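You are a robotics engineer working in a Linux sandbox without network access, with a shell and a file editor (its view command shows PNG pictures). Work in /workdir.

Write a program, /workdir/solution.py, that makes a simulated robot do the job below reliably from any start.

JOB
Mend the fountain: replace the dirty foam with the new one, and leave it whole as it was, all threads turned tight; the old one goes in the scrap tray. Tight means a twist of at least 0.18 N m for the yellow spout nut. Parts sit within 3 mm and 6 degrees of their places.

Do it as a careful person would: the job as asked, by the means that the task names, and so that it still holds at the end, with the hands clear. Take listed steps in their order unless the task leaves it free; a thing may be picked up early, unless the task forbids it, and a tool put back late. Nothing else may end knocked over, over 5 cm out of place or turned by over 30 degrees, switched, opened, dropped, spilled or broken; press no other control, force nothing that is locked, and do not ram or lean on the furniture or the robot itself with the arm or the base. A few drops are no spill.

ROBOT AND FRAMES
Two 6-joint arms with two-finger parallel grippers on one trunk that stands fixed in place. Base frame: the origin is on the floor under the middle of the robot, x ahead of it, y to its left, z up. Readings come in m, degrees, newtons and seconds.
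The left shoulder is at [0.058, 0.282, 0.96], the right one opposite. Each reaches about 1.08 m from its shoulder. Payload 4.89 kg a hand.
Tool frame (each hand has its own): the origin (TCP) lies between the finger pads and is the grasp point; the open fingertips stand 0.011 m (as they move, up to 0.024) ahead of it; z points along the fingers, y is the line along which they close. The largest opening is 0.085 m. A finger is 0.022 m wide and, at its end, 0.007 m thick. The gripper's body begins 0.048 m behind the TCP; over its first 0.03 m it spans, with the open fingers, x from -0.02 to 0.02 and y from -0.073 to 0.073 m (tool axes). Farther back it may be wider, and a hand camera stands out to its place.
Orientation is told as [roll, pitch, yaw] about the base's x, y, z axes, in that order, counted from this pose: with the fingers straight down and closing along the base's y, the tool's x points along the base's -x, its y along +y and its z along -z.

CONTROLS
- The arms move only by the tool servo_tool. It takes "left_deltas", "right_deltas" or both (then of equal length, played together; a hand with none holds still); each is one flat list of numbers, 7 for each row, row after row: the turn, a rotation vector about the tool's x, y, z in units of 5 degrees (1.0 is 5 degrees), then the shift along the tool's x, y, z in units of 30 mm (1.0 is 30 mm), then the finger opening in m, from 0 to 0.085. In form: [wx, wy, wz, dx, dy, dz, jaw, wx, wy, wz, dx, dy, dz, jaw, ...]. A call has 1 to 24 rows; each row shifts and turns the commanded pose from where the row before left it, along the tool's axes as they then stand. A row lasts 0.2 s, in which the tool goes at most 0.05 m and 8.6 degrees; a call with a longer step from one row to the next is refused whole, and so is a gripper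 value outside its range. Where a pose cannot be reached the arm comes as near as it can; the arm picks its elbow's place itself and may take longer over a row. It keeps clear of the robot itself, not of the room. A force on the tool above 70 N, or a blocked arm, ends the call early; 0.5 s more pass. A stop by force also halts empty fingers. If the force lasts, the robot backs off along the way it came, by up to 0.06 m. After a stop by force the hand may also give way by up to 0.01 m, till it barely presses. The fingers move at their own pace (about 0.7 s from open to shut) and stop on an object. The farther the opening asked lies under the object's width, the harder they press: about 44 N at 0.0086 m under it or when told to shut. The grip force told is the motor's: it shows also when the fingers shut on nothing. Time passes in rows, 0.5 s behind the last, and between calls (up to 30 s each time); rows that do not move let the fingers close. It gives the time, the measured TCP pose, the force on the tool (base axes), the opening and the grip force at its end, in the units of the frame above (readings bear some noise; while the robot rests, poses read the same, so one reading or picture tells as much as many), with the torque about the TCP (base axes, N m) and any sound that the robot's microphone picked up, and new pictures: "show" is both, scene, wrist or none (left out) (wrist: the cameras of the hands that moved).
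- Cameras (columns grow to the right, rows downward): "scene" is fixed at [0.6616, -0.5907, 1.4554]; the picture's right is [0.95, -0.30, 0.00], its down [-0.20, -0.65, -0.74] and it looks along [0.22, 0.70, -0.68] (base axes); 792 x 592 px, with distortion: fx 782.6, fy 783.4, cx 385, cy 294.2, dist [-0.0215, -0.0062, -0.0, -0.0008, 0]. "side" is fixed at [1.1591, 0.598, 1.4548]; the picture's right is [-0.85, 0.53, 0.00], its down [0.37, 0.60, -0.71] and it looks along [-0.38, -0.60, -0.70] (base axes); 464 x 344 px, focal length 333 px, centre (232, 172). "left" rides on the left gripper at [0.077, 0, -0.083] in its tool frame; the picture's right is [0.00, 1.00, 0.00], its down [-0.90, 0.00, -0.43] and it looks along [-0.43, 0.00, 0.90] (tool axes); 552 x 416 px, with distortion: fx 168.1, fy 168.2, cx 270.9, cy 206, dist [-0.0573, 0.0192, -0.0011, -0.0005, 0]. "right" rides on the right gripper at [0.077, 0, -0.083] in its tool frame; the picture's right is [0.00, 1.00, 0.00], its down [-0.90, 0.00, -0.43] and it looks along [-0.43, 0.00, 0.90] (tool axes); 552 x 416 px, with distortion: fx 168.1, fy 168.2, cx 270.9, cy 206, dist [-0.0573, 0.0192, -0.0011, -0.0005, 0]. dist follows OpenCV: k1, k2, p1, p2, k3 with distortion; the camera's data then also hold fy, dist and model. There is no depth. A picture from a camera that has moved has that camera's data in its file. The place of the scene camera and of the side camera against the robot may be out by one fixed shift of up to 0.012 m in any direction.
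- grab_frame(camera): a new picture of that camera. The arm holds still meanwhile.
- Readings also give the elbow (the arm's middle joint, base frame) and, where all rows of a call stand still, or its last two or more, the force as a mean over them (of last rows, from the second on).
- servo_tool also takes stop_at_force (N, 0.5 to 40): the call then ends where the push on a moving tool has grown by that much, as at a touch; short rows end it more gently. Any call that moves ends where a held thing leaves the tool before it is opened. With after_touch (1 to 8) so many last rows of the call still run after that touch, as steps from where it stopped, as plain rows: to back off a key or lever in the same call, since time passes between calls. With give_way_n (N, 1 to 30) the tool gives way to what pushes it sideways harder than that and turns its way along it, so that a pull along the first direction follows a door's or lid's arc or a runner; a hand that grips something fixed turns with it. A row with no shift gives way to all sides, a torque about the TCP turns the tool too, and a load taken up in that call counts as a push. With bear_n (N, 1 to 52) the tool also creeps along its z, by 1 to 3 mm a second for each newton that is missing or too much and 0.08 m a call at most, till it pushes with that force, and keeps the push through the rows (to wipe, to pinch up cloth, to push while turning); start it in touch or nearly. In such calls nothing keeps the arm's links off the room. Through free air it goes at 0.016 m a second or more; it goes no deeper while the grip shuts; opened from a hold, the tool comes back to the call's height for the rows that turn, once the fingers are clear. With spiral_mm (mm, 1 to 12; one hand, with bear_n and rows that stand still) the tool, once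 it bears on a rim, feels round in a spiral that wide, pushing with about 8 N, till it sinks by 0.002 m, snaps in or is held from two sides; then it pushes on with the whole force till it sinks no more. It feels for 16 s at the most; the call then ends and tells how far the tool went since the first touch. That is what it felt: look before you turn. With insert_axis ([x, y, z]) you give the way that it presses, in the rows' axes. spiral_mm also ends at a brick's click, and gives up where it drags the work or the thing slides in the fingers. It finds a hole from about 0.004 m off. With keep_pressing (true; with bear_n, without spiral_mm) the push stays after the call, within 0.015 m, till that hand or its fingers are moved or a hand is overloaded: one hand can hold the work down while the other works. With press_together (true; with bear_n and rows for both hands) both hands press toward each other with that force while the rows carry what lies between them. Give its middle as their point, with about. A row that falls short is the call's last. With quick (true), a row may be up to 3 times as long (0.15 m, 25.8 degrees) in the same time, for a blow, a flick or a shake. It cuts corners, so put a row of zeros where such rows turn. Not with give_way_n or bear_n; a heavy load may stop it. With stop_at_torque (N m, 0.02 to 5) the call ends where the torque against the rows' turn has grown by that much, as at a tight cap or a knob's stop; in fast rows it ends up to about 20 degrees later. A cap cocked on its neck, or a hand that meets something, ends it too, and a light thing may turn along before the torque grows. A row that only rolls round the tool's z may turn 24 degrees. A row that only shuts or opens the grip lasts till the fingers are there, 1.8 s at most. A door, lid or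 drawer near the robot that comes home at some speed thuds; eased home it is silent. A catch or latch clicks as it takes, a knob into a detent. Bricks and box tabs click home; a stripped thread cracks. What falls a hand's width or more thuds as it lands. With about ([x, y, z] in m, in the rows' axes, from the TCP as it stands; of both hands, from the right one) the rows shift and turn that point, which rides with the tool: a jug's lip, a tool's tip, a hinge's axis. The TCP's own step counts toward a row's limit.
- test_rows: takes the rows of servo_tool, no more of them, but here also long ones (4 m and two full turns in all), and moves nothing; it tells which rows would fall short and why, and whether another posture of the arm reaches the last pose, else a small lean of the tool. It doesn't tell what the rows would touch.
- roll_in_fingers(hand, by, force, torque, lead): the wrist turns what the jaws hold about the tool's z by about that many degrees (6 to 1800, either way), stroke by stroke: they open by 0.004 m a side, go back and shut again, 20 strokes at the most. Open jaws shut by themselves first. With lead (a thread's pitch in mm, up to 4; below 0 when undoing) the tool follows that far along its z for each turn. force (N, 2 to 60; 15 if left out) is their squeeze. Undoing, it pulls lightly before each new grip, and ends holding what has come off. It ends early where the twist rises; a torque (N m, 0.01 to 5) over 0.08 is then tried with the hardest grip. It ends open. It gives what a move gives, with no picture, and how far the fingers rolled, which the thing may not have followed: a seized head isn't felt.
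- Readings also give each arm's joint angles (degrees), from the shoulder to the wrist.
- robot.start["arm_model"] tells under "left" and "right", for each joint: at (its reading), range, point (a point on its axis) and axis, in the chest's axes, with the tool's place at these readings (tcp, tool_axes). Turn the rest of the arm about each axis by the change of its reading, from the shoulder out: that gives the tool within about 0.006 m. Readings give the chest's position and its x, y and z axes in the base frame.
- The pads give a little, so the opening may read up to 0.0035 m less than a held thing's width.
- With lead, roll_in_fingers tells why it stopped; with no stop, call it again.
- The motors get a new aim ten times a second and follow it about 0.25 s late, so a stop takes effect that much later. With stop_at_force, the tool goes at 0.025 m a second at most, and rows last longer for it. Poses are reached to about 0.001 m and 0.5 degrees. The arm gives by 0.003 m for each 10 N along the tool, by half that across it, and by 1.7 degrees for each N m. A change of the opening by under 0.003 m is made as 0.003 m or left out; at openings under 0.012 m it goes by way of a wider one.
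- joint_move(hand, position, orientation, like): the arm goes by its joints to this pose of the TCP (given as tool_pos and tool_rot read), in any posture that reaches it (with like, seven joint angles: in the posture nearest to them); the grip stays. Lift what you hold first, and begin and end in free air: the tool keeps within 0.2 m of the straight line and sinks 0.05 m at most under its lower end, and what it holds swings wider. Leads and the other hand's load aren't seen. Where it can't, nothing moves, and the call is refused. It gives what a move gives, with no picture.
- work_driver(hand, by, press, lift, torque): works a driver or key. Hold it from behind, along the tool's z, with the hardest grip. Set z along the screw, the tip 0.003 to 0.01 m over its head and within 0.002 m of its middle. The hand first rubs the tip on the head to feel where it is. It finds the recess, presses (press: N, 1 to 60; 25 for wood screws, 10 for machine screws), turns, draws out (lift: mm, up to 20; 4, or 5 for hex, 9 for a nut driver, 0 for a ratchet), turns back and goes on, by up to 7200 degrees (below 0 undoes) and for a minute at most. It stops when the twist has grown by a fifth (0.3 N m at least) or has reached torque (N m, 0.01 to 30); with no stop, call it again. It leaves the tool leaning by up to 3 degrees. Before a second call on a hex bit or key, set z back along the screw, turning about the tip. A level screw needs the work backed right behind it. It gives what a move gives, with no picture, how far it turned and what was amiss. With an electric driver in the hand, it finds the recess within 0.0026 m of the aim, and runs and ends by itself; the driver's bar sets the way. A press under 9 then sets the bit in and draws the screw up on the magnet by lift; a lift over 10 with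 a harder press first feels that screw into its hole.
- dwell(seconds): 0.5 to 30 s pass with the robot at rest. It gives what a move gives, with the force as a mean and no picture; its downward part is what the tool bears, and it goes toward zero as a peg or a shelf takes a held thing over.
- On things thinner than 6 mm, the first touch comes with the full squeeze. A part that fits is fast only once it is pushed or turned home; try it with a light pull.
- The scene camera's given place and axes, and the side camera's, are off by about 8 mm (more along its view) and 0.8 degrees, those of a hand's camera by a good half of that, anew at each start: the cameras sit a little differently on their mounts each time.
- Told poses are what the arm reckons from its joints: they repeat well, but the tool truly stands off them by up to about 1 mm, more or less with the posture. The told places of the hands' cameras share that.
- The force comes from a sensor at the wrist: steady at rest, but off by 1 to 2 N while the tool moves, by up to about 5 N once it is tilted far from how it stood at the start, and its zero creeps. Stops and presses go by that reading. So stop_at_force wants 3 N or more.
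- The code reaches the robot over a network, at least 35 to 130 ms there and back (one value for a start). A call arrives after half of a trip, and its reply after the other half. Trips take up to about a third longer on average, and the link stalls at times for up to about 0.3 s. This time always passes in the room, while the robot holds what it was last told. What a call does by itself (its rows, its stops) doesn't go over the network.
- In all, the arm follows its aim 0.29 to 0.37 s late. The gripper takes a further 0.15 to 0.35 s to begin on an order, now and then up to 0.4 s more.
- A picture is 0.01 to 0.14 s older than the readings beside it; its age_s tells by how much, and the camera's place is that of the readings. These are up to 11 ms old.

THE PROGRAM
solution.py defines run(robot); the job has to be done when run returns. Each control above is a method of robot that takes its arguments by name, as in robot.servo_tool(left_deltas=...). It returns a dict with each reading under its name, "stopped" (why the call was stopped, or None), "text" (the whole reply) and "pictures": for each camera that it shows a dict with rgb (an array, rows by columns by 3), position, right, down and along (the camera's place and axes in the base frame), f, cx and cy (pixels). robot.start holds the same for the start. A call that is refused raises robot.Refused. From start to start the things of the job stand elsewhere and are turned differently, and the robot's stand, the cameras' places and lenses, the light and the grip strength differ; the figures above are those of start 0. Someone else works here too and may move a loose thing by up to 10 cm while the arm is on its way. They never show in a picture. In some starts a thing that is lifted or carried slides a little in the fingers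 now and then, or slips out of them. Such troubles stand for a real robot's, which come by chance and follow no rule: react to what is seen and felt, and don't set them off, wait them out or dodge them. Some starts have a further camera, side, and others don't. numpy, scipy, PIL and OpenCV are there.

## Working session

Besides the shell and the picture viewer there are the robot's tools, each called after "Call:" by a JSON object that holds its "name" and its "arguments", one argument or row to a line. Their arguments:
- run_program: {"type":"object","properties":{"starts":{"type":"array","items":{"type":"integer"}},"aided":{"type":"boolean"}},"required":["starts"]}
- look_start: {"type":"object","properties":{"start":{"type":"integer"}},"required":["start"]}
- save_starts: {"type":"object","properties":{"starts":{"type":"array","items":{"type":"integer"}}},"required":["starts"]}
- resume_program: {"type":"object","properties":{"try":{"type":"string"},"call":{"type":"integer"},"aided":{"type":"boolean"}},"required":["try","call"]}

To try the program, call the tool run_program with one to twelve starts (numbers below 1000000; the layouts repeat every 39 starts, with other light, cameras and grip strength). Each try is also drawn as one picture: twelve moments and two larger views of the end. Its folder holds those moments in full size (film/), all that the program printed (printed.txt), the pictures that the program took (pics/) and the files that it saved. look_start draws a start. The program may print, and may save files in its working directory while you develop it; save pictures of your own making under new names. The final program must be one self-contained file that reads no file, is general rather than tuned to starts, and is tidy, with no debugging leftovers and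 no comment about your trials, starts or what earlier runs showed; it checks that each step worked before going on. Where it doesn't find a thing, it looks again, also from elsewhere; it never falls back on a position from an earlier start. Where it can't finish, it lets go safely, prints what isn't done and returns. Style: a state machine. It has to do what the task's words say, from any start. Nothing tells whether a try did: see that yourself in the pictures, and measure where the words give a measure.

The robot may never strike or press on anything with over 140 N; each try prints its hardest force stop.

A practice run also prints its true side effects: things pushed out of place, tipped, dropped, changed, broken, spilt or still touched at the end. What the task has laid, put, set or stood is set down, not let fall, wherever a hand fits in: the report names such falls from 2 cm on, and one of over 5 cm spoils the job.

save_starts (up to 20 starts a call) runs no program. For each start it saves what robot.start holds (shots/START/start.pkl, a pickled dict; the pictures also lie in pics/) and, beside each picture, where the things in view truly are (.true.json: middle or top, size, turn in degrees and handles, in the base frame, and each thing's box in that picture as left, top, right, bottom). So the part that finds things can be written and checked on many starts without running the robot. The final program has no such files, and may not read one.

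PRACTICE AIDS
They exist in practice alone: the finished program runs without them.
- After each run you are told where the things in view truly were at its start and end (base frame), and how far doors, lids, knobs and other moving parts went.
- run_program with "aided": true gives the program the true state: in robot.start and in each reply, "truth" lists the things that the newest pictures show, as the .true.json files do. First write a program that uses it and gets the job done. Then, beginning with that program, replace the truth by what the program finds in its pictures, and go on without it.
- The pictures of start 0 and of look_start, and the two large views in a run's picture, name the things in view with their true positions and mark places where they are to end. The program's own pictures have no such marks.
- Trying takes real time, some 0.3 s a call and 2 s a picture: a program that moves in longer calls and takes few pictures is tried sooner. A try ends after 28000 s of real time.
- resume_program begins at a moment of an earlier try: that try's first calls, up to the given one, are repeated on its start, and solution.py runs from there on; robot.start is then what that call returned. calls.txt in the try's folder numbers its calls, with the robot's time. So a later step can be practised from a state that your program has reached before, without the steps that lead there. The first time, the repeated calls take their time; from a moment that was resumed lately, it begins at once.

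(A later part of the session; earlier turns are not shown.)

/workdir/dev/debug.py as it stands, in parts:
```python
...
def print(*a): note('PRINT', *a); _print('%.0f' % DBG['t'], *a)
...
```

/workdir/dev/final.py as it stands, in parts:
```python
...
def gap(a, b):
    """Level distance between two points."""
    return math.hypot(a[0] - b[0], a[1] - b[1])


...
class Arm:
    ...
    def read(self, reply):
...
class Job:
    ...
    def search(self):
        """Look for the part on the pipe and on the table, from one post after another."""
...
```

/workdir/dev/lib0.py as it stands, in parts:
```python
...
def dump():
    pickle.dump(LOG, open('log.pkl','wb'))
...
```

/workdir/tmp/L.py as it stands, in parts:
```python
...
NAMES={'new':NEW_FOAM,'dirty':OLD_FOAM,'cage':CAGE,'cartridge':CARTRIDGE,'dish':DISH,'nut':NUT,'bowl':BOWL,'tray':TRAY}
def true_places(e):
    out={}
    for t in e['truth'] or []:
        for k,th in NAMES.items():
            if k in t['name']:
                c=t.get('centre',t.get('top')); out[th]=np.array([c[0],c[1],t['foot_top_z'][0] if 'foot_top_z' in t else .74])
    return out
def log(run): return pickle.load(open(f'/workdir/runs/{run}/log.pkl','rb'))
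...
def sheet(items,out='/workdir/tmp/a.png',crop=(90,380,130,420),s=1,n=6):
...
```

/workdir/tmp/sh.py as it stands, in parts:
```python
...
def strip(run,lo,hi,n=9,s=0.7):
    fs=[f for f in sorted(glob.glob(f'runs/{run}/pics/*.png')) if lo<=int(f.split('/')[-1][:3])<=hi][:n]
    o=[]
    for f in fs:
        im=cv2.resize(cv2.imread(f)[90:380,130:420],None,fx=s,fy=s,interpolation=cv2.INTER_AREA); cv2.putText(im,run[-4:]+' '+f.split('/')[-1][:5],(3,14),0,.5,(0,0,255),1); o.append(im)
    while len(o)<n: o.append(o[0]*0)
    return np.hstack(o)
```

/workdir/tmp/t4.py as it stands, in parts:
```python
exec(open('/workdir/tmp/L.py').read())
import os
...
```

Call:
{"name": "run_program", "arguments": {
  "starts": [1810,1709,1911,1017,1002,2027,2033,2028,2025],
  "aided": true
}}

```text
start 1810: the program ran to its end; ended at 650 s after 365 calls; force stops 0; side effects: none; picture: runs/022_start1810/film.png
truly, at the start (base frame, m): dog fountain bowl middle [0.802, 0.289, 0.806], turned -57.0 degrees; new foam middle [0.737, 0.023, 0.754], turned -54.0 degrees; white strainer cage middle [0.802, 0.289, 0.787], turned -57.0 degrees; black carbon cartridge middle [0.802, 0.289, 0.816], turned -57.0 degrees; cream drinking dish middle [0.802, 0.289, 0.842], turned -57.0 degrees; yellow spout nut middle [0.802, 0.289, 0.872], turned -57.0 degrees; dirty foam middle [0.802, 0.289, 0.784], turned -57.0 degrees; scrap tray top [0.915, -0.16, 0.744], turned -90.0 degrees; scrap tray middle [0.915, -0.16, 0.75], turned -90.0 degrees
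truly, at the end (base frame, m): dog fountain bowl middle [0.801, 0.289, 0.806], turned -57.0 degrees; new foam middle [0.801, 0.289, 0.784], turned -27.0 degrees; white strainer cage middle [0.801, 0.29, 0.787], turned -59.0 degrees; black carbon cartridge middle [0.802, 0.29, 0.816], turned -60.0 degrees; cream drinking dish middle [0.802, 0.288, 0.842], turned -58.0 degrees; yellow spout nut middle [0.801, 0.289, 0.872], turned 38.0 degrees; dirty foam middle [0.917, -0.16, 0.758], turned -89.0 degrees; scrap tray top [0.915, -0.16, 0.744], turned -90.0 degrees
650 The fountain is whole and tight, and the dirty foam is in the tray.

start 1709: the program ran to its end; ended at 668 s after 379 calls; force stops 0; side effects: none; picture: runs/022_start1709/film.png
truly, at the start (base frame, m): dog fountain bowl middle [0.792, 0.166, 0.806], turned -150.0 degrees; new foam middle [0.745, -0.074, 0.754], turned 100.0 degrees; white strainer cage middle [0.792, 0.166, 0.787], turned -150.0 degrees; black carbon cartridge middle [0.792, 0.166, 0.816], turned -150.0 degrees; cream drinking dish middle [0.792, 0.166, 0.842], turned -150.0 degrees; yellow spout nut middle [0.792, 0.166, 0.872], turned -150.0 degrees; dirty foam middle [0.792, 0.166, 0.784], turned -150.0 degrees; scrap tray top [0.915, -0.21, 0.744], turned -90.0 degrees
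truly, at the end (base frame, m): dog fountain bowl middle [0.792, 0.166, 0.806], turned -150.0 degrees; new foam middle [0.793, 0.165, 0.784], turned 113.0 degrees; white strainer cage middle [0.793, 0.165, 0.787], turned -149.0 degrees; black carbon cartridge middle [0.793, 0.165, 0.816], turned -142.0 degrees; cream drinking dish middle [0.793, 0.165, 0.842], turned -149.0 degrees; yellow spout nut middle [0.792, 0.166, 0.872], turned -116.0 degrees; dirty foam middle [0.915, -0.211, 0.758], turned -175.0 degrees; scrap tray top [0.915, -0.21, 0.744], turned -90.0 degrees
473 pick: the spout nut has been moved
668 The fountain is whole and tight, and the dirty foam is in the tray.

start 1911: the program ran to its end; ended at 305 s after 176 calls; force stops 0; side effects: none; picture: runs/022_start1911/film.png
truly, at the start (base frame, m): dog fountain bowl middle [0.757, 0.059, 0.806], turned -96.0 degrees; new foam middle [0.934, 0.197, 0.754], turned 178.0 degrees; white strainer cage middle [0.757, 0.059, 0.787], turned -96.0 degrees; black carbon cartridge middle [0.757, 0.059, 0.816], turned -96.0 degrees; cream drinking dish middle [0.757, 0.059, 0.842], turned -96.0 degrees; yellow spout nut middle [0.757, 0.059, 0.872], turned -96.0 degrees; dirty foam middle [0.757, 0.059, 0.784], turned -96.0 degrees; scrap tray top [0.915, -0.16, 0.744], turned -90.0 degrees; scrap tray middle [0.915, -0.16, 0.75], turned -90.0 degrees
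truly, at the end (base frame, m): dog fountain bowl middle [0.757, 0.059, 0.806], turned -96.0 degrees; new foam middle [0.934, 0.197, 0.754], turned 178.0 degrees; white strainer cage middle [0.905, 0.3, 0.757], turned -77.0 degrees; black carbon cartridge middle [0.816, 0.225, 0.751], turned -83.0 degrees; cream drinking dish middle [0.756, 0.359, 0.755], turned -72.0 degrees; yellow spout nut middle [0.711, 0.255, 0.755], turned 19.0 degrees; dirty foam middle [1.024, -0.058, 0.754], turned -95.0 degrees; scrap tray top [0.915, -0.16, 0.744], turned -90.0 degrees
250 lift: the dirty foam sticks on the pipe
278 pick: the dirty foam has been moved
284 pick: no hand can get at the dirty foam
287 pick: no hand can get at the dirty foam
290 pick: no hand can get at the dirty foam
293 pick: no hand can get at the dirty foam
296 pick: no hand can get at the dirty foam
298 pick: no hand can get at the dirty foam
298 Not done: the new foam is not in place; the cage is not in place; the cartridge is not in place; the dish is not in place; the spout nut is not in place; the dirty foam is not in the tray; the spout nut is not tight

start 1017: the program ran to its end; ended at 681 s after 372 calls; force stops 0; side effects: none; picture: runs/022_start1017/film.png
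truly, at the start (base frame, m): dog fountain bowl middle [0.842, -0.029, 0.806], turned -118.0 degrees; new foam middle [0.8, -0.242, 0.754], turned -8.0 degrees; white strainer cage middle [0.842, -0.029, 0.787], turned -118.0 degrees; cream drinking dish middle [0.842, -0.029, 0.842], turned -118.0 degrees; yellow spout nut middle [0.842, -0.029, 0.872], turned -118.0 degrees; dirty foam middle [0.842, -0.029, 0.784], turned -118.0 degrees; scrap tray top [0.915, -0.26, 0.744], turned -90.0 degrees
truly, at the end (base frame, m): dog fountain bowl middle [0.842, -0.03, 0.806], turned -119.0 degrees; new foam middle [0.843, -0.029, 0.784], turned 6.0 degrees; white strainer cage middle [0.843, -0.029, 0.787], turned -118.0 degrees; black carbon cartridge middle [0.841, -0.029, 0.816], turned -113.0 degrees; cream drinking dish middle [0.842, -0.03, 0.842], turned -114.0 degrees; yellow spout nut middle [0.842, -0.03, 0.872], turned -15.0 degrees; dirty foam middle [0.915, -0.264, 0.758], turned -117.0 degrees; scrap tray top [0.915, -0.26, 0.744], turned -90.0 degrees
276 scrap: the right arm stopped: stopped in row 1 (right hand): the held thing left the tool; the commanded pose is now the measured one
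681 The fountain is whole and tight, and the dirty foam is in the tray.

start 1002: the program ran to its end; ended at 627 s after 347 calls; force stops 0; side effects: none; picture: runs/022_start1002/film.png
truly, at the start (base frame, m): dog fountain bowl middle [0.79, 0.04, 0.806], turned -127.0 degrees; new foam middle [0.765, -0.218, 0.754], turned -100.0 degrees; white strainer cage middle [0.79, 0.04, 0.787], turned -127.0 degrees; cream drinking dish middle [0.79, 0.04, 0.842], turned -127.0 degrees; yellow spout nut middle [0.79, 0.04, 0.872], turned -127.0 degrees; dirty foam middle [0.79, 0.04, 0.784], turned -127.0 degrees; scrap tray top [0.915, -0.26, 0.744], turned -90.0 degrees
truly, at the end (base frame, m): dog fountain bowl middle [0.79, 0.04, 0.806], turned -126.0 degrees; new foam middle [0.79, 0.04, 0.784], turned -79.0 degrees; white strainer cage middle [0.789, 0.04, 0.787], turned -126.0 degrees; black carbon cartridge middle [0.791, 0.04, 0.816], turned -125.0 degrees; cream drinking dish middle [0.79, 0.04, 0.842], turned -125.0 degrees; yellow spout nut middle [0.79, 0.04, 0.872], turned -34.0 degrees; dirty foam middle [0.918, -0.26, 0.758], turned -144.0 degrees; scrap tray top [0.915, -0.26, 0.744], turned -90.0 degrees
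627 The fountain is whole and tight, and the dirty foam is in the tray.

start 2027: the program ran to its end; ended at 611 s after 349 calls; force stops 0; side effects: none; picture: runs/022_start2027/film.png
truly, at the start (base frame, m): dog fountain bowl middle [0.845, 0.148, 0.806], turned -67.0 degrees; new foam middle [0.723, -0.045, 0.754], turned 3.0 degrees; white strainer cage middle [0.845, 0.148, 0.787], turned -67.0 degrees; black carbon cartridge middle [0.845, 0.148, 0.816], turned -67.0 degrees; cream drinking dish middle [0.845, 0.148, 0.842], turned -67.0 degrees; yellow spout nut middle [0.845, 0.148, 0.872], turned -67.0 degrees; dirty foam middle [0.845, 0.148, 0.784], turned -67.0 degrees; scrap tray top [0.915, -0.11, 0.744], turned -90.0 degrees; scrap tray middle [0.915, -0.11, 0.75], turned -90.0 degrees
truly, at the end (base frame, m): dog fountain bowl middle [0.845, 0.149, 0.806], turned -67.0 degrees; new foam middle [0.845, 0.148, 0.784], turned 27.0 degrees; white strainer cage middle [0.845, 0.149, 0.787], turned -68.0 degrees; black carbon cartridge middle [0.845, 0.149, 0.816], turned -68.0 degrees; cream drinking dish middle [0.844, 0.149, 0.842], turned -69.0 degrees; yellow spout nut middle [0.845, 0.149, 0.872], turned 27.0 degrees; dirty foam middle [0.915, -0.111, 0.758], turned -85.0 degrees; scrap tray top [0.915, -0.11, 0.744], turned -90.0 degrees
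153 lift: the left arm stopped: stopped in row 10 (left hand): the held thing left the tool; the commanded pose is now the measured one
610 The fountain is whole and tight, and the dirty foam is in the tray.

start 2033: the program ran to its end; ended at 581 s after 335 calls; force stops 0; side effects: none; picture: runs/022_start2033/film.png
truly, at the start (base frame, m): dog fountain bowl middle [0.887, 0.234, 0.806], turned -88.0 degrees; new foam middle [0.85, 0.011, 0.754], turned 49.0 degrees; white strainer cage middle [0.887, 0.234, 0.787], turned -88.0 degrees; black carbon cartridge middle [0.887, 0.234, 0.816], turned -88.0 degrees; cream drinking dish middle [0.887, 0.234, 0.842], turned -88.0 degrees; yellow spout nut middle [0.887, 0.234, 0.872], turned -88.0 degrees; dirty foam middle [0.887, 0.234, 0.784], turned -88.0 degrees; scrap tray top [0.915, -0.11, 0.744], turned -90.0 degrees; scrap tray middle [0.915, -0.11, 0.75], turned -90.0 degrees
truly, at the end (base frame, m): dog fountain bowl middle [0.885, 0.234, 0.806], turned -87.0 degrees; new foam middle [0.885, 0.234, 0.784], turned 66.0 degrees; white strainer cage middle [0.886, 0.235, 0.787], turned -87.0 degrees; black carbon cartridge middle [0.886, 0.235, 0.816], turned -87.0 degrees; cream drinking dish middle [0.886, 0.235, 0.842], turned -86.0 degrees; yellow spout nut middle [0.885, 0.234, 0.872], turned 0.0 degrees; dirty foam middle [0.915, -0.11, 0.758], turned -110.0 degrees; scrap tray top [0.915, -0.11, 0.744], turned -90.0 degrees
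414 pick: the spout nut has been moved
581 The fountain is whole and tight, and the dirty foam is in the tray.

start 2028: the program ran to its end; ended at 623 s after 350 calls; force stops 0; side effects: none; picture: runs/022_start2028/film.png
truly, at the start (base frame, m): dog fountain bowl middle [0.757, 0.059, 0.806], turned -96.0 degrees; new foam middle [0.934, 0.197, 0.754], turned 178.0 degrees; white strainer cage middle [0.757, 0.059, 0.787], turned -96.0 degrees; black carbon cartridge middle [0.757, 0.059, 0.816], turned -96.0 degrees; cream drinking dish middle [0.757, 0.059, 0.842], turned -96.0 degrees; yellow spout nut middle [0.757, 0.059, 0.872], turned -96.0 degrees; dirty foam middle [0.757, 0.059, 0.784], turned -96.0 degrees; scrap tray top [0.915, -0.16, 0.744], turned -90.0 degrees; scrap tray middle [0.915, -0.16, 0.75], turned -90.0 degrees
truly, at the end (base frame, m): dog fountain bowl middle [0.757, 0.059, 0.806], turned -96.0 degrees; new foam middle [0.757, 0.058, 0.784], turned 173.0 degrees; white strainer cage middle [0.758, 0.059, 0.787], turned -96.0 degrees; black carbon cartridge middle [0.757, 0.059, 0.816], turned -95.0 degrees; cream drinking dish middle [0.757, 0.059, 0.842], turned -95.0 degrees; yellow spout nut middle [0.757, 0.059, 0.872], turned -14.0 degrees; dirty foam middle [0.914, -0.16, 0.758], turned -110.0 degrees; scrap tray top [0.915, -0.16, 0.744], turned -90.0 degrees
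623 The fountain is whole and tight, and the dirty foam is in the tray.

start 2025: the program ran to its end; ended at 703 s after 370 calls; force stops 0; side effects: none; picture: runs/022_start2025/film.png
truly, at the start (base frame, m): dog fountain bowl middle [0.835, 0.006, 0.806], turned -111.0 degrees; new foam middle [0.731, -0.204, 0.754], turned -87.0 degrees; white strainer cage middle [0.835, 0.006, 0.787], turned -111.0 degrees; black carbon cartridge middle [0.835, 0.006, 0.816], turned -111.0 degrees; cream drinking dish middle [0.835, 0.006, 0.842], turned -111.0 degrees; yellow spout nut middle [0.835, 0.006, 0.872], turned -111.0 degrees; dirty foam middle [0.835, 0.006, 0.784], turned -111.0 degrees; scrap tray top [0.915, -0.26, 0.744], turned -90.0 degrees; scrap tray middle [0.915, -0.26, 0.75], turned -90.0 degrees
truly, at the end (base frame, m): dog fountain bowl middle [0.836, 0.006, 0.806], turned -111.0 degrees; new foam middle [0.835, 0.006, 0.784], turned -68.0 degrees; white strainer cage middle [0.836, 0.006, 0.787], turned -111.0 degrees; black carbon cartridge middle [0.836, 0.006, 0.816], turned -109.0 degrees; cream drinking dish middle [0.835, 0.005, 0.842], turned -111.0 degrees; yellow spout nut middle [0.836, 0.006, 0.872], turned -15.0 degrees; dirty foam middle [0.914, -0.262, 0.758], turned -165.0 degrees; scrap tray top [0.915, -0.26, 0.744], turned -90.0 degrees
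703 The fountain is whole and tight, and the dirty foam is in the tray.
```

```bash
cd /workdir && grep -n -B14 -A14 'sticks on' runs/022_start1911/trace.txt | cut -c1-190; echo; grep -B8 -A22 'PRINT lift' runs/022_start2027/trace.txt | cut -c1-190; echo;  grep -B6 -A8 'PRINT scrap' runs/022_start1017/trace.txt | cut -c1-190
```

```text
177- 233.0 #128 STATE pick dirty foam left
178- 236.2 #129   . l at [757.4, 57.9, 892.9] yaw 137.3 F [1.2, 3.3, -0.1] Tz -0.31 w 0.0659 0.1 
179- 237.5 #130   . l at [757.7, 58.0, 894.1] yaw 137.3 F [0.8, 2.9, -0.2] Tz -0.27 w 0.0659 0.1 
180- 237.5 #131   look 22
181- 237.5 #131   locate bowl [757.6, 58.5, 740.3] err [0.6, -0.5, 0.3] tilt 0
182- 237.5 #131   locate dirty foam [756.7, 58.5, 770.3] err [-0.3, -0.5, 0.3] tilt 0
183- 238.8 #132   . l at [757.7, 58.0, 894.0] yaw 137.3 F [0.8, 3.2, -0.4] Tz -0.29 w 0.0659 0.1 
184- 240.2 #133   . l at [757.8, 58.7, 894.2] yaw 137.6 F [1.1, 3.1, -0.1] Tz -0.29 w 0.0659 0.2 
185- 245.7 #134   . l at [758.0, 58.2, 775.3] yaw 137.6 F [0.8, 2.3, -0.2] Tz -0.22 w 0.0659 0.1 
186- 246.6 #135   . l at [758.3, 58.2, 770.5] yaw 137.6 F [0.8, 2.5, -0.2] Tz -0.23 w 0.0659 0.0 
187- 248.0 #136   . l at [758.2, 58.2, 770.5] yaw 137.6 F [1.0, 2.5, -0.3] Tz -0.24 w 0.0461 0.1 
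188- 249.3 #137   . l at [758.2, 58.2, 770.7] yaw 137.6 F [0.9, 2.3, 0.3] Tz -0.24 w 0.0389 2.0 
189- 249.3 #137 STATE lift dirty foam left
190- 250.4 #138   . l at [758.0, 58.3, 785.3] yaw 137.6 F [1.6, 2.7, -0.2] Tz -0.32 w 0.0385 1.9 stopped in row 4 (left hand): the held thing left the tool; 
191: 250.4 #138 PRINT lift: the dirty foam sticks on the pipe
192- 250.4 #138 STATE take_stock dirty foam left
193- 252.5 #139   . l at [757.8, 58.3, 893.7] yaw 137.6 F [1.2, 2.4, -0.1] Tz -0.27 w 0.0385 1.2 
194- 252.5 #140   look 23
195- 252.5 #140   measure dirty foam moved [-0.5, 0.2, -1.5] match 0.92
196- 252.5 #140   hold dirty foam slide [-0.1, 0.7, -0.1] err [0.2, -1.1, 1.7] tilt 0
197- 252.5 #140 STATE park dirty foam left
198- 255.2 #141   . l at [965.1, 0.3, 894.3] yaw 137.9 F [1.6, 3.0, -0.2] Tz -0.31 w 0.0385 1.3 
199- 255.2 #142   look 24
200- 255.2 #142   measure dirty foam moved [0.6, 0.8, -2.8] match 1.00
201- 255.2 #142   hold dirty foam slide [0.2, -0.3, 0.2] err [0.0, -0.2, 2.3] tilt 0
202- 257.0 #143   . l at [965.5, -0.1, 779.9] yaw 137.9 F [1.8, 2.7, -0.2] Tz -0.3 w 0.0385 1.5 
203- 259.2 #144   . l at [965.3, 0.2, 746.3] yaw 137.9 F [1.1, 2.1, 0.1] Tz -0.21 w 0.0385 0.7 
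204- 260.7 #145   . l at [965.2, -0.1, 741.0] yaw 137.9 F [1.1, 1.9, 2.2] Tz -0.23 w 0.0385 2.7 
205- 262.0 #146   . l at [965.1, -0.2, 739.6] yaw 137.9 F [0.8, 2.4, -0.1] Tz -0.23 w 0.0565 0.1 

 142.7 #72   locate bowl [845.0, 148.8, 740.8] err [0.0, 0.8, 0.8] tilt 0
 142.7 #72   locate dish [845.1, 149.0, 827.8] err [0.1, 1.0, 0.8] tilt 0
 144.1 #73   . l at [844.6, 149.1, 894.3] yaw 145.2 F [-1.9, 0.0, -0.1] Tz 0.07 w 0.0524 0.0 
 145.4 #74   . l at [845.2, 148.3, 894.1] yaw 145.5 F [-2.1, -0.1, -0.4] Tz 0.08 w 0.0524 0.1 
 148.9 #75   . l at [845.3, 148.2, 828.1] yaw 145.5 F [-2.0, -0.4, 0.3] Tz 0.09 w 0.0524 0.1 
 150.4 #76   . l at [845.3, 148.3, 828.2] yaw 145.5 F [-1.7, -0.3, 0.4] Tz 0.07 w 0.0309 34.3 
 150.4 #76 STATE lift dish left
 152.9 #77   . l at [845.8, 148.7, 873.9] yaw 145.5 F [-1.9, -0.5, -0.2] Tz 0.07 w 0.0204 0.0 stopped in row 10 (left hand): the held thing left the tool;
 152.9 #77 PRINT lift: the left arm stopped: stopped in row 10 (left hand): the held thing left the tool; the commanded pose is now the measured one
 152.9 #77 STATE take_stock dish left
 154.2 #78   . l at [845.7, 148.7, 874.2] yaw 145.5 F [-1.8, -0.5, -0.4] Tz 0.07 w 0.0462 0.0 
 155.8 #79   . l at [845.1, 148.7, 893.9] yaw 145.5 F [-1.7, -0.4, -0.1] Tz 0.09 w 0.0469 0.0 
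 155.8 #79 STATE search dish left
 157.5 #80   . l at [845.1, 148.7, 893.9] yaw 145.5 F [-1.6, -0.5, -0.4] Tz 0.07 w 0.0853 0.1 
 157.5 #81   look 11
 157.5 #81   locate bowl [845.0, 148.7, 740.8] err [-0.0, 0.7, 0.8] tilt 0
 157.5 #81   locate scrap tray [915.0, -110.0, 740.0] err [-0.0, -0.0, 0.0] tilt None
 157.5 #81   locate dish [845.2, 149.0, 827.8] err [0.2, 1.0, 0.8] tilt 0
 157.5 #81 STATE pick dish left
 158.9 #82   . l at [845.1, 148.8, 893.8] yaw 145.0 F [-2.1, -0.4, -0.2] Tz 0.08 w 0.0524 0.1 
 158.9 #83   look 12
 158.9 #83   locate bowl [844.9, 148.6, 740.8] err [-0.1, 0.6, 0.8] tilt 0
 158.9 #83   locate dish [845.2, 148.9, 827.8] err [0.2, 0.9, 0.8] tilt 0
 160.3 #84   . l at [845.0, 148.8, 893.8] yaw 145.0 F [-1.8, -0.2, -0.3] Tz 0.06 w 0.0524 0.1 
 163.8 #85   . l at [845.1, 148.6, 827.8] yaw 145.0 F [-1.8, -0.4, -0.1] Tz 0.09 w 0.0524 0.1 
 165.3 #86   . l at [845.0, 148.5, 827.8] yaw 145.0 F [-1.9, -0.8, 0.4] Tz 0.1 w 0.0303 31.1 
 165.3 #86 STATE lift dish left
 168.9 #87   . l at [845.0, 148.5, 894.1] yaw 145.0 F [-2.0, -0.6, -2.1] Tz 0.08 w 0.0303 31.1 
 168.9 #88   look 13
 168.9 #88   measure dish moved [-0.4, 0.2, -0.7] match 0.94
 168.9 #88   hold dish slide [-0.6, 0.0, -0.4] err [-0.5, 1.8, 1.1] tilt 0

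 273.5 #142   . r at [915.4, -263.1, 894.1] yaw -153.5 F [0.5, -0.8, -0.5] Tz 0.04 w 0.0381 1.3 
 273.5 #143   look 25
 273.5 #143   measure dirty foam moved [-0.7, -0.4, -3.0] match 1.00
 273.5 #143   hold dirty foam slide [0.5, 0.1, 0.3] err [0.2, 0.6, 1.1] tilt 1
 275.4 #144   . r at [915.1, -263.3, 783.7] yaw -153.5 F [0.6, -0.8, 0.3] Tz 0.07 w 0.0371 0.0 
 275.7 #145   . r at [915.1, -263.2, 783.7] yaw -153.5 F [0.6, -1.0, 0.3] Tz 0.07 w 0.0371 0.1 stopped in row 1 (right hand): the held thing left the tool;
 275.7 #145 PRINT scrap: the right arm stopped: stopped in row 1 (right hand): the held thing left the tool; the commanded pose is now the measured one
 275.7 #145 STATE take_stock dirty foam right
 277.0 #146   . r at [915.1, -263.2, 783.7] yaw -153.5 F [0.9, -0.6, 0.4] Tz 0.06 w 0.0561 0.0 
 279.1 #147   . r at [915.2, -263.5, 894.2] yaw -153.5 F [0.7, -1.1, -1.1] Tz 0.06 w 0.0561 0.0 
 279.1 #147 STATE search dirty foam right
 280.8 #148   . r at [915.2, -263.5, 894.1] yaw -153.5 F [0.7, -1.3, -1.0] Tz 0.07 w 0.0853 0.0 
 280.8 #149   look 26
 280.8 #149   locate bowl [844.3, -29.7, 740.4] err [2.3, 0.3, 0.4] tilt 0
 280.8 #149   locate scrap tray [914.6, -259.6, 740.0] err [-0.4, 0.4, 0.0] tilt None
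```

View /workdir/runs/022_start1911/film.png

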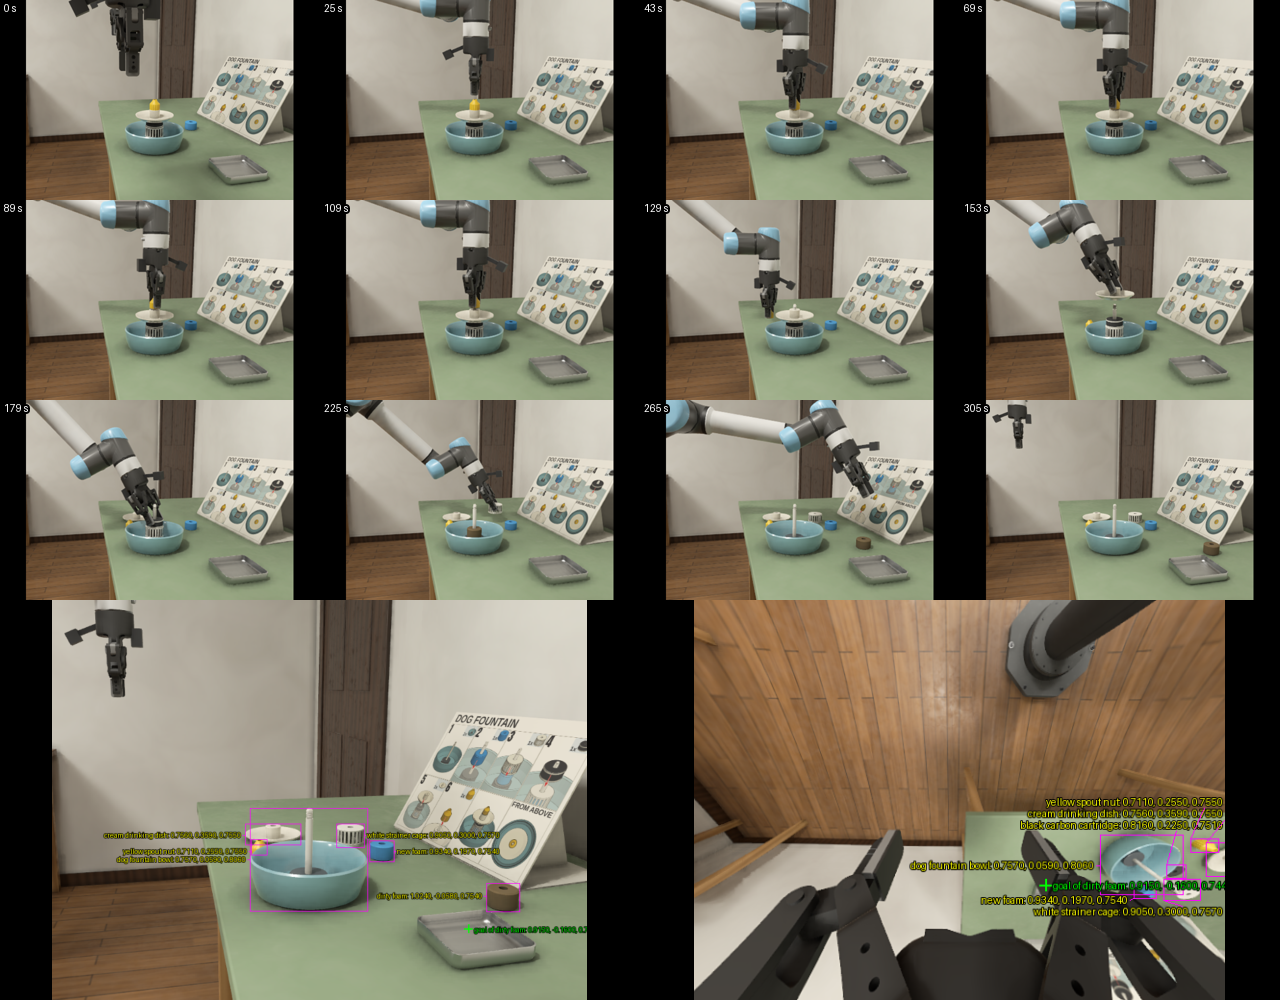

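```bash
cd /workdir && for f in runs/*/trace.txt; do grep -H -B2 'PRINT.*left the tool' $f | grep -v PRINT | grep '  \. ' | sed 's/runs.//; s/.trace.txt//' | cut -c1-150; done | grep -v '^018' | tail -50; cat tmp/stat.py; grep 'stat\|slide' runs/022*/trace.txt | awk '{print}' | python -c "
import sys,re
for l in sys.stdin:
    m=re.search(r'slide \[(.*?)\]',l)
    if m and max(abs(float(x)) for x in m.group(1).split(','))>3: print(l.strip()[:150])"
```

```text
012_start19- 261.8 #134   . l at [867.3, 103.7, 787.7] yaw 142.5 F [1.2, -0.6, -2.2] Tz -0.03 w 0.0385 0.0 stopped in row 4 (left hand): the held thin
012_start19- 334.6 #178   . r at [966.8, -110.5, 751.2] yaw -144.2 F [1.3, 0.1, -0.1] Tz 0.07 w 0.0367 1.9 
012_start19- 336.1 #179   . r at [967.3, -110.4, 745.5] yaw -144.2 F [0.2, -0.2, 2.4] Tz 0.03 w 0.0367 3.2 stopped in row 4 (right hand): the held thi
012_start19- 387.8 #211   . l at [866.2, 103.6, 851.7] yaw 142.7 F [0.0, -1.5, -1.5] Tz 0.01 w 0.0357 1.5 
012_start19- 390.5 #212   . l at [866.1, 103.9, 813.3] yaw 142.8 F [0.9, -1.7, -1.8] Tz 0.02 w 0.0357 1.6 stopped in row 9 (left hand): the held thing
012_start24- 276.5 #142   . l at [816.2, -105.3, 745.2] yaw 128.4 F [-0.1, 1.2, 0.7] Tz -0.03 w 0.0372 0.9 
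012_start24- 278.0 #143   . l at [815.9, -105.5, 738.9] yaw 128.4 F [0.1, 1.4, 2.0] Tz -0.08 w 0.0372 2.4 stopped in row 4 (left hand): the held thing
017_start28- 160.0 #82   . l at [892.8, 418.6, 895.2] yaw 163.9 F [-1.0, -0.8, -0.9] Tz 0.1 w 0.0203 0.1 stopped in row 5 (left hand): the held thing 
017_start28- 433.6 #250   . l at [887.8, 429.7, 880.2] yaw 149.5 F [-1.2, 0.4, -1.1] Tz 0.03 w 0.0203 0.1 stopped in row 8 (left hand): the held thing
017_start30- 255.0 #137   . l at [892.5, 180.7, 770.4] yaw 147.6 F [-3.7, -4.2, 0.7] Tz 0.29 w 0.0384 0.6 
017_start30- 255.6 #138   . l at [892.6, 180.7, 770.3] yaw 147.6 F [-3.8, -4.2, 0.4] Tz 0.29 w 0.0384 0.7 stopped in row 1 (left hand): the held thing
022_start1017- 275.4 #144   . r at [915.1, -263.3, 783.7] yaw -153.5 F [0.6, -0.8, 0.3] Tz 0.07 w 0.0371 0.0 
022_start1017- 275.7 #145   . r at [915.1, -263.2, 783.7] yaw -153.5 F [0.6, -1.0, 0.3] Tz 0.07 w 0.0371 0.1 stopped in row 1 (right hand): the held t
022_start2027- 152.9 #77   . l at [845.8, 148.7, 873.9] yaw 145.5 F [-1.9, -0.5, -0.2] Tz 0.07 w 0.0204 0.0 stopped in row 10 (left hand): the held th
import sys,re,glob,numpy as np
for d in sorted(glob.glob('/workdir/runs/%s_start*'%sys.argv[1]),key=lambda s:int(s.split('start')[1])):
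    L=open(d+'/trace.txt').read().splitlines(); out=[]; st=''; n=0; F=0; base=None
    for l in L+['0 #0 STATE end x']:
        if 'STATE' in l:
            if st.startswith('mount') and n>1: out.append('%s stops%d'%(st,n))
            st=' '.join(l.split()[3:6]); n=0
        if 'stopped' in l: n+=1
        if 'sound' in l.lower() or 'heard' in l.lower(): out.append('SOUND '+l[:7]+l[-50:])
        m=re.search(r'hold (.*) slide (\[.*?\]) (?:err (\[.*?\]) tilt (\S+))?',l)
        if m:
            s=np.array(eval(m[2])); e=np.array(eval(m[3] or '[0,0,0]'))
            if np.linalg.norm(s)>3 or np.hypot(*e[:2])>1.6 or abs(e[2])>3 or (m[4] and m[4]!='None' and int(m[4])>2): out.append('%s %s %s s%s e%s t%s'%(l.split('#')[0].strip(),st,'',m[2],m[3],m[4]))
        m=re.search(r'measure (.*) moved (\[.*?\]) match (\S+)',l)
        if m and float(m[3])<.65: out.append('%s %s match %s %s'%(l.split('#')[0].strip(),st,m[3],m[2]))
    print(d.split('start')[1],'; '.join(out))
runs/022_start1709/trace.txt: 499.7 #301   hold spout nut slide [-1.8, 0.1, 3.6] err [-0.3, -2.5, -3.0] tilt 0
runs/022_start1709/trace.txt: 510.4 #306   hold spout nut slide [-1.7, -0.3, 3.6] err [-1.7, 1.8, -3.2] tilt 0
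runs/022_start2025/trace.txt: 288.9 #146   hold dirty foam slide [-6.5, 0.9, 9.9] err [0.6, -1.1, 1.0] tilt 3
runs/022_start2027/trace.txt: 414.0 #245   hold dish slide [-2.4, 0.1, 3.9] err [0.8, -0.1, 2.4] tilt 2
```

```bash
cd /workdir && cat > tmp/t7.py <<'E'
exec(open('/workdir/tmp/L.py').read())
import os
cases=[]
for run in sorted(os.listdir('runs')):
    if run[:3]!='018': continue
    L=log(run); d=[e for e in L if e['tag'].startswith('drop')]
    for i in range(0,len(d),4):
        g=d[i:i+4]; name=g[0]['tag'][5:]; key=[k for k in NAMES if NAMES[k].name==name][0]
        tr=[t for e in g for t in e['truth'] if key in t['name']]
        k=L.index(g[0]) if False else [id(x) for x in L].index(id(g[0]))
        cases.append(dict(run=run,name=name,key=key,views=g,truth=tr[0] if tr else None,before=L[k-1]))
        print(len(cases)-1,run,name,tr[0] if tr and len(cases)<3 else (tr and (tr[0].get('centre'),tr[0].get('tilt'))))
pickle.dump(cases,open('tmp/drops.pkl','wb'))
items=[]
for i,c in enumerate(cases):
    for e in c['views'][:2]: e['tag']='%d %s'%(i,c['key']); items.append(e)
sheet(items,crop=(130,340,166,376),s=1.1,n=8)
E
python tmp/t7.py
```

```text
0 018_start1 cartridge {'name': 'black carbon cartridge', 'centre': [0.887, 0.233, 0.775], 'size': [0.052, 0.049, 0.022], 'yaw': -177.0, 'tilt': 130, 'foot_top_z': [0.743, 0.807]}
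1 018_start13 spout nut {'name': 'yellow spout nut', 'centre': [0.831, 0.207, 0.848], 'size': [0.031, 0.029, 0.03], 'yaw': 8.0, 'tilt': 134, 'foot_top_z': [0.824, 0.872]}
2 018_start2 spout nut ([0.815, 0.18, 0.852], 29)
3 018_start31 spout nut ([0.724, 0.313, 0.755], 90)
4 018_start31 dirty foam ([0.84, 0.164, 0.763], 178)
5 018_start32 spout nut ([0.611, 0.775, 0.015], 90)
6 018_start32 cage ([0.817, 0.486, 0.757], 180)
7 018_start32 dirty foam ([0.777, 0.117, 0.772], 145)
8 018_start33 spout nut ([0.925, 0.412, 0.755], 90)
9 018_start33 cage ([0.95, 0.501, 0.757], 180)
10 018_start34 spout nut ([0.787, 0.143, 0.849], 78)
11 018_start35 cartridge ([0.757, 0.223, 0.775], 120)
12 018_start36 cartridge ([0.816, -0.046, 0.777], 41)
13 018_start37 spout nut ([0.923, 0.282, 0.754], 126)
14 018_start37 dirty foam ([0.847, 0.202, 0.762], 0)
15 018_start38 cage ([0.896, 0.144, 0.779], 19)
16 018_start5 dish ([0.879, 0.229, 0.877], 42)
```

View /workdir/tmp/a.png

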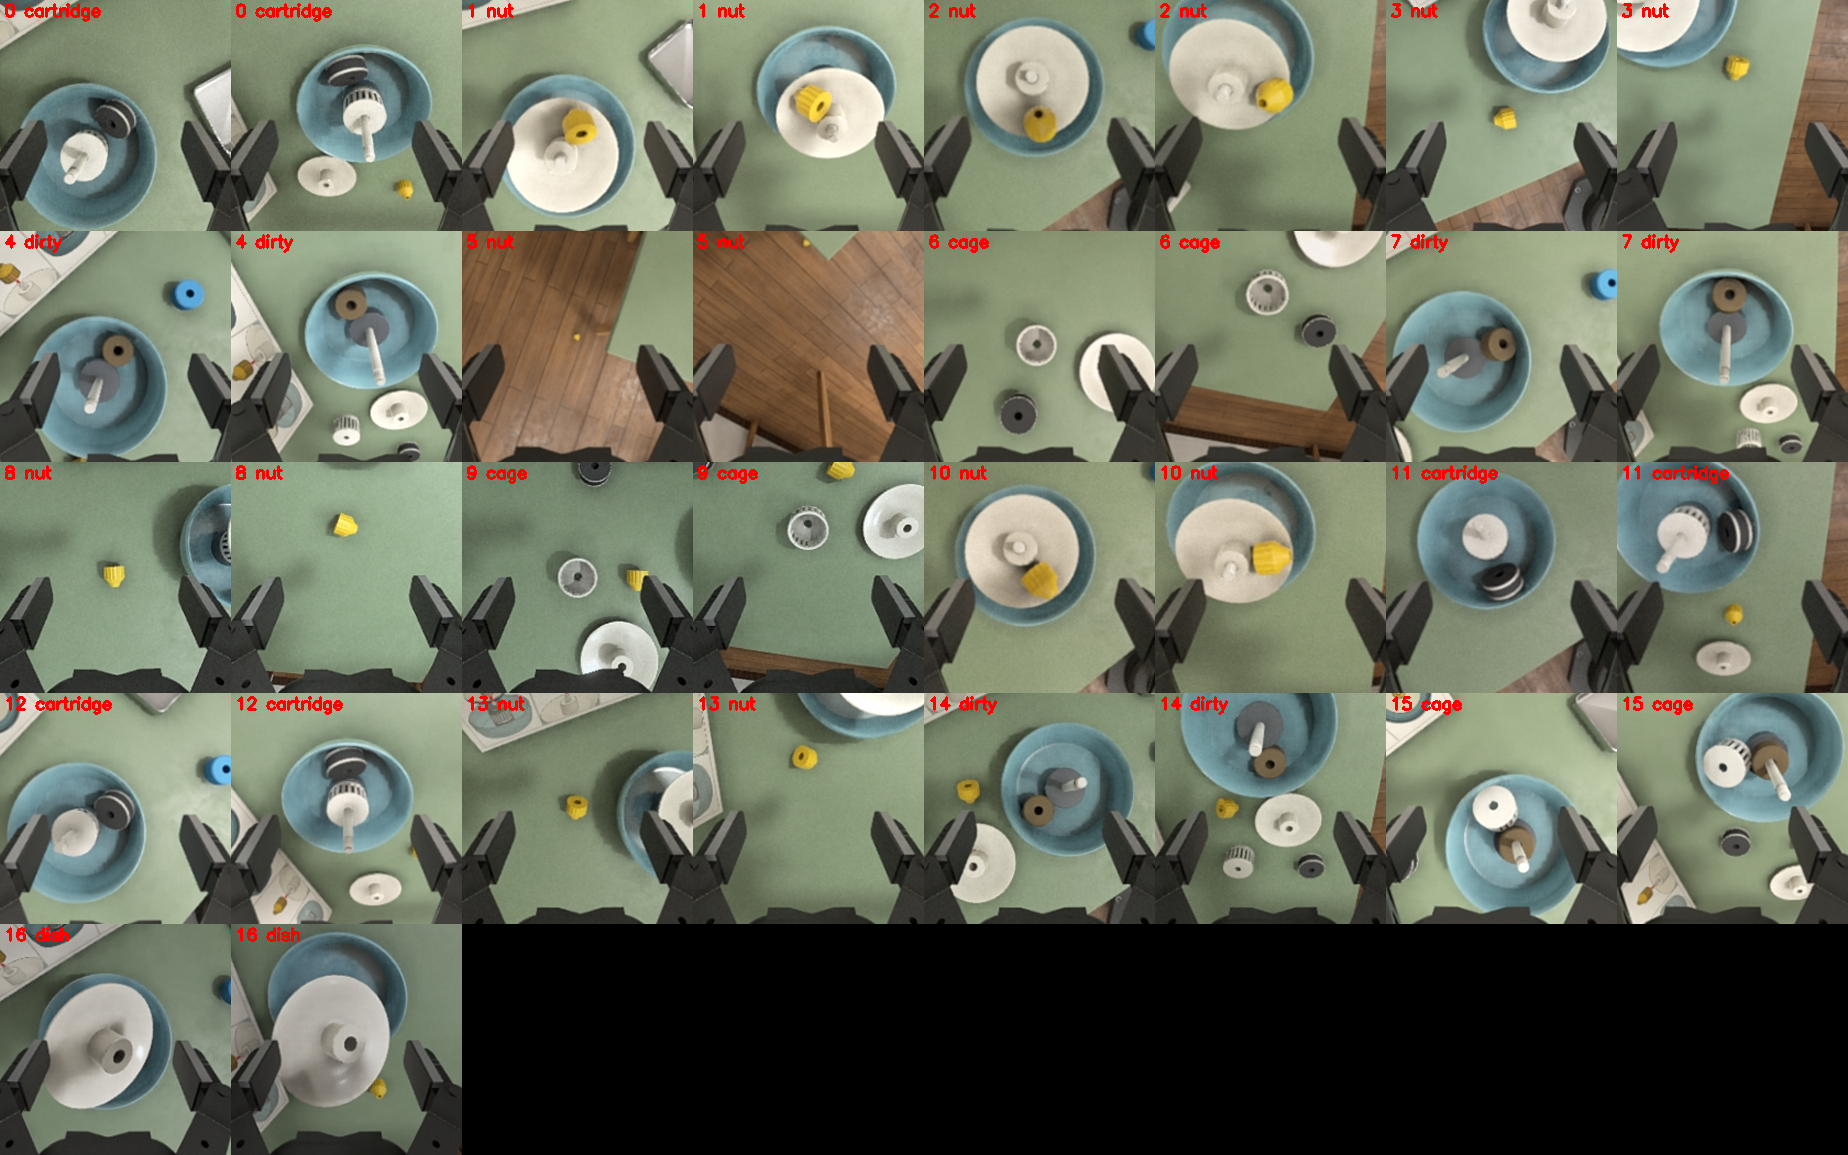

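```bash
cd /workdir && cat > tmp/t8.py <<'E'
exec(open('/workdir/tmp/L.py').read())
import os
for run in sorted(os.listdir('runs')):
    if run[:3] not in ('016','017','022'): continue
    L=log(run); last={}
    for i,e in enumerate(L):
        for th,p in true_places(e).items():
            if th.name in e['places'] and e['load']!=th.name and gap(p,e['places'][th.name])>0.015 and i>6 and p[2]<0.75:
                if last.get(th) is None or gap(last[th],p)>0.01:
                    print(run,e['tag'],e['cam'],'|',th.name,e['places'][th.name][:2],'->',p[:2],'%.3f'%gap(p,e['places'][th.name]),'hand',e['place'])
                last[th]=p
E
python tmp/t8.py
```

```text
016_start10 54 pick spout left | spout nut [0.74 0.38] -> [0.71 0.31] 0.074 hand [0.74 0.38 0.79]
016_start15 27 pick dirty right | dirty foam [ 0.86 -0.02] -> [ 0.92 -0.02] 0.057 hand [ 0.86 -0.02  0.78]
016_start15 28 search dirty right | dirty foam [ 0.91 -0.03] -> [ 0.95 -0.03] 0.037 hand [ 0.86 -0.02  0.89]
016_start6 43 pick cartridge left | cartridge [0.71 0.36] -> [0.68 0.43] 0.079 hand [0.71 0.36 0.79]
016_start7 38 pick cage left | cage [0.8  0.42] -> [0.85 0.47] 0.071 hand [0.8  0.42 0.79]
016_start7 39 search cage left | cage [0.85 0.47] -> [0.86 0.48] 0.020 hand [0.8  0.42 0.89]
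016_start8 53 pick spout left | spout nut [0.77 0.41] -> [0.83 0.45] 0.076 hand [0.77 0.41 0.78]
017_start17 38 pick cartridge left | cartridge [0.79 0.48] -> [0.75 0.4 ] 0.091 hand [0.79 0.48 0.79]
017_start28 48 search dish left | spout nut [0.85 0.48] -> [0.82 0.51] 0.043 hand [0.89 0.43 0.89]
022_start1709 53 pick spout left | spout nut [0.74 0.36] -> [0.78 0.3 ] 0.071 hand [0.74 0.36 0.79]
022_start1911 27 pick dirty right | dirty foam [ 0.97 -0.  ] -> [ 1.01 -0.04] 0.058 hand [ 0.97 -0.    0.79]
022_start1911 28 search dirty right | dirty foam [ 1.   -0.04] -> [ 1.02 -0.06] 0.028 hand [ 0.97 -0.    0.89]
022_start2033 48 pick spout left | spout nut [0.83 0.44] -> [0.78 0.4 ] 0.066 hand [0.83 0.43 0.79]
```

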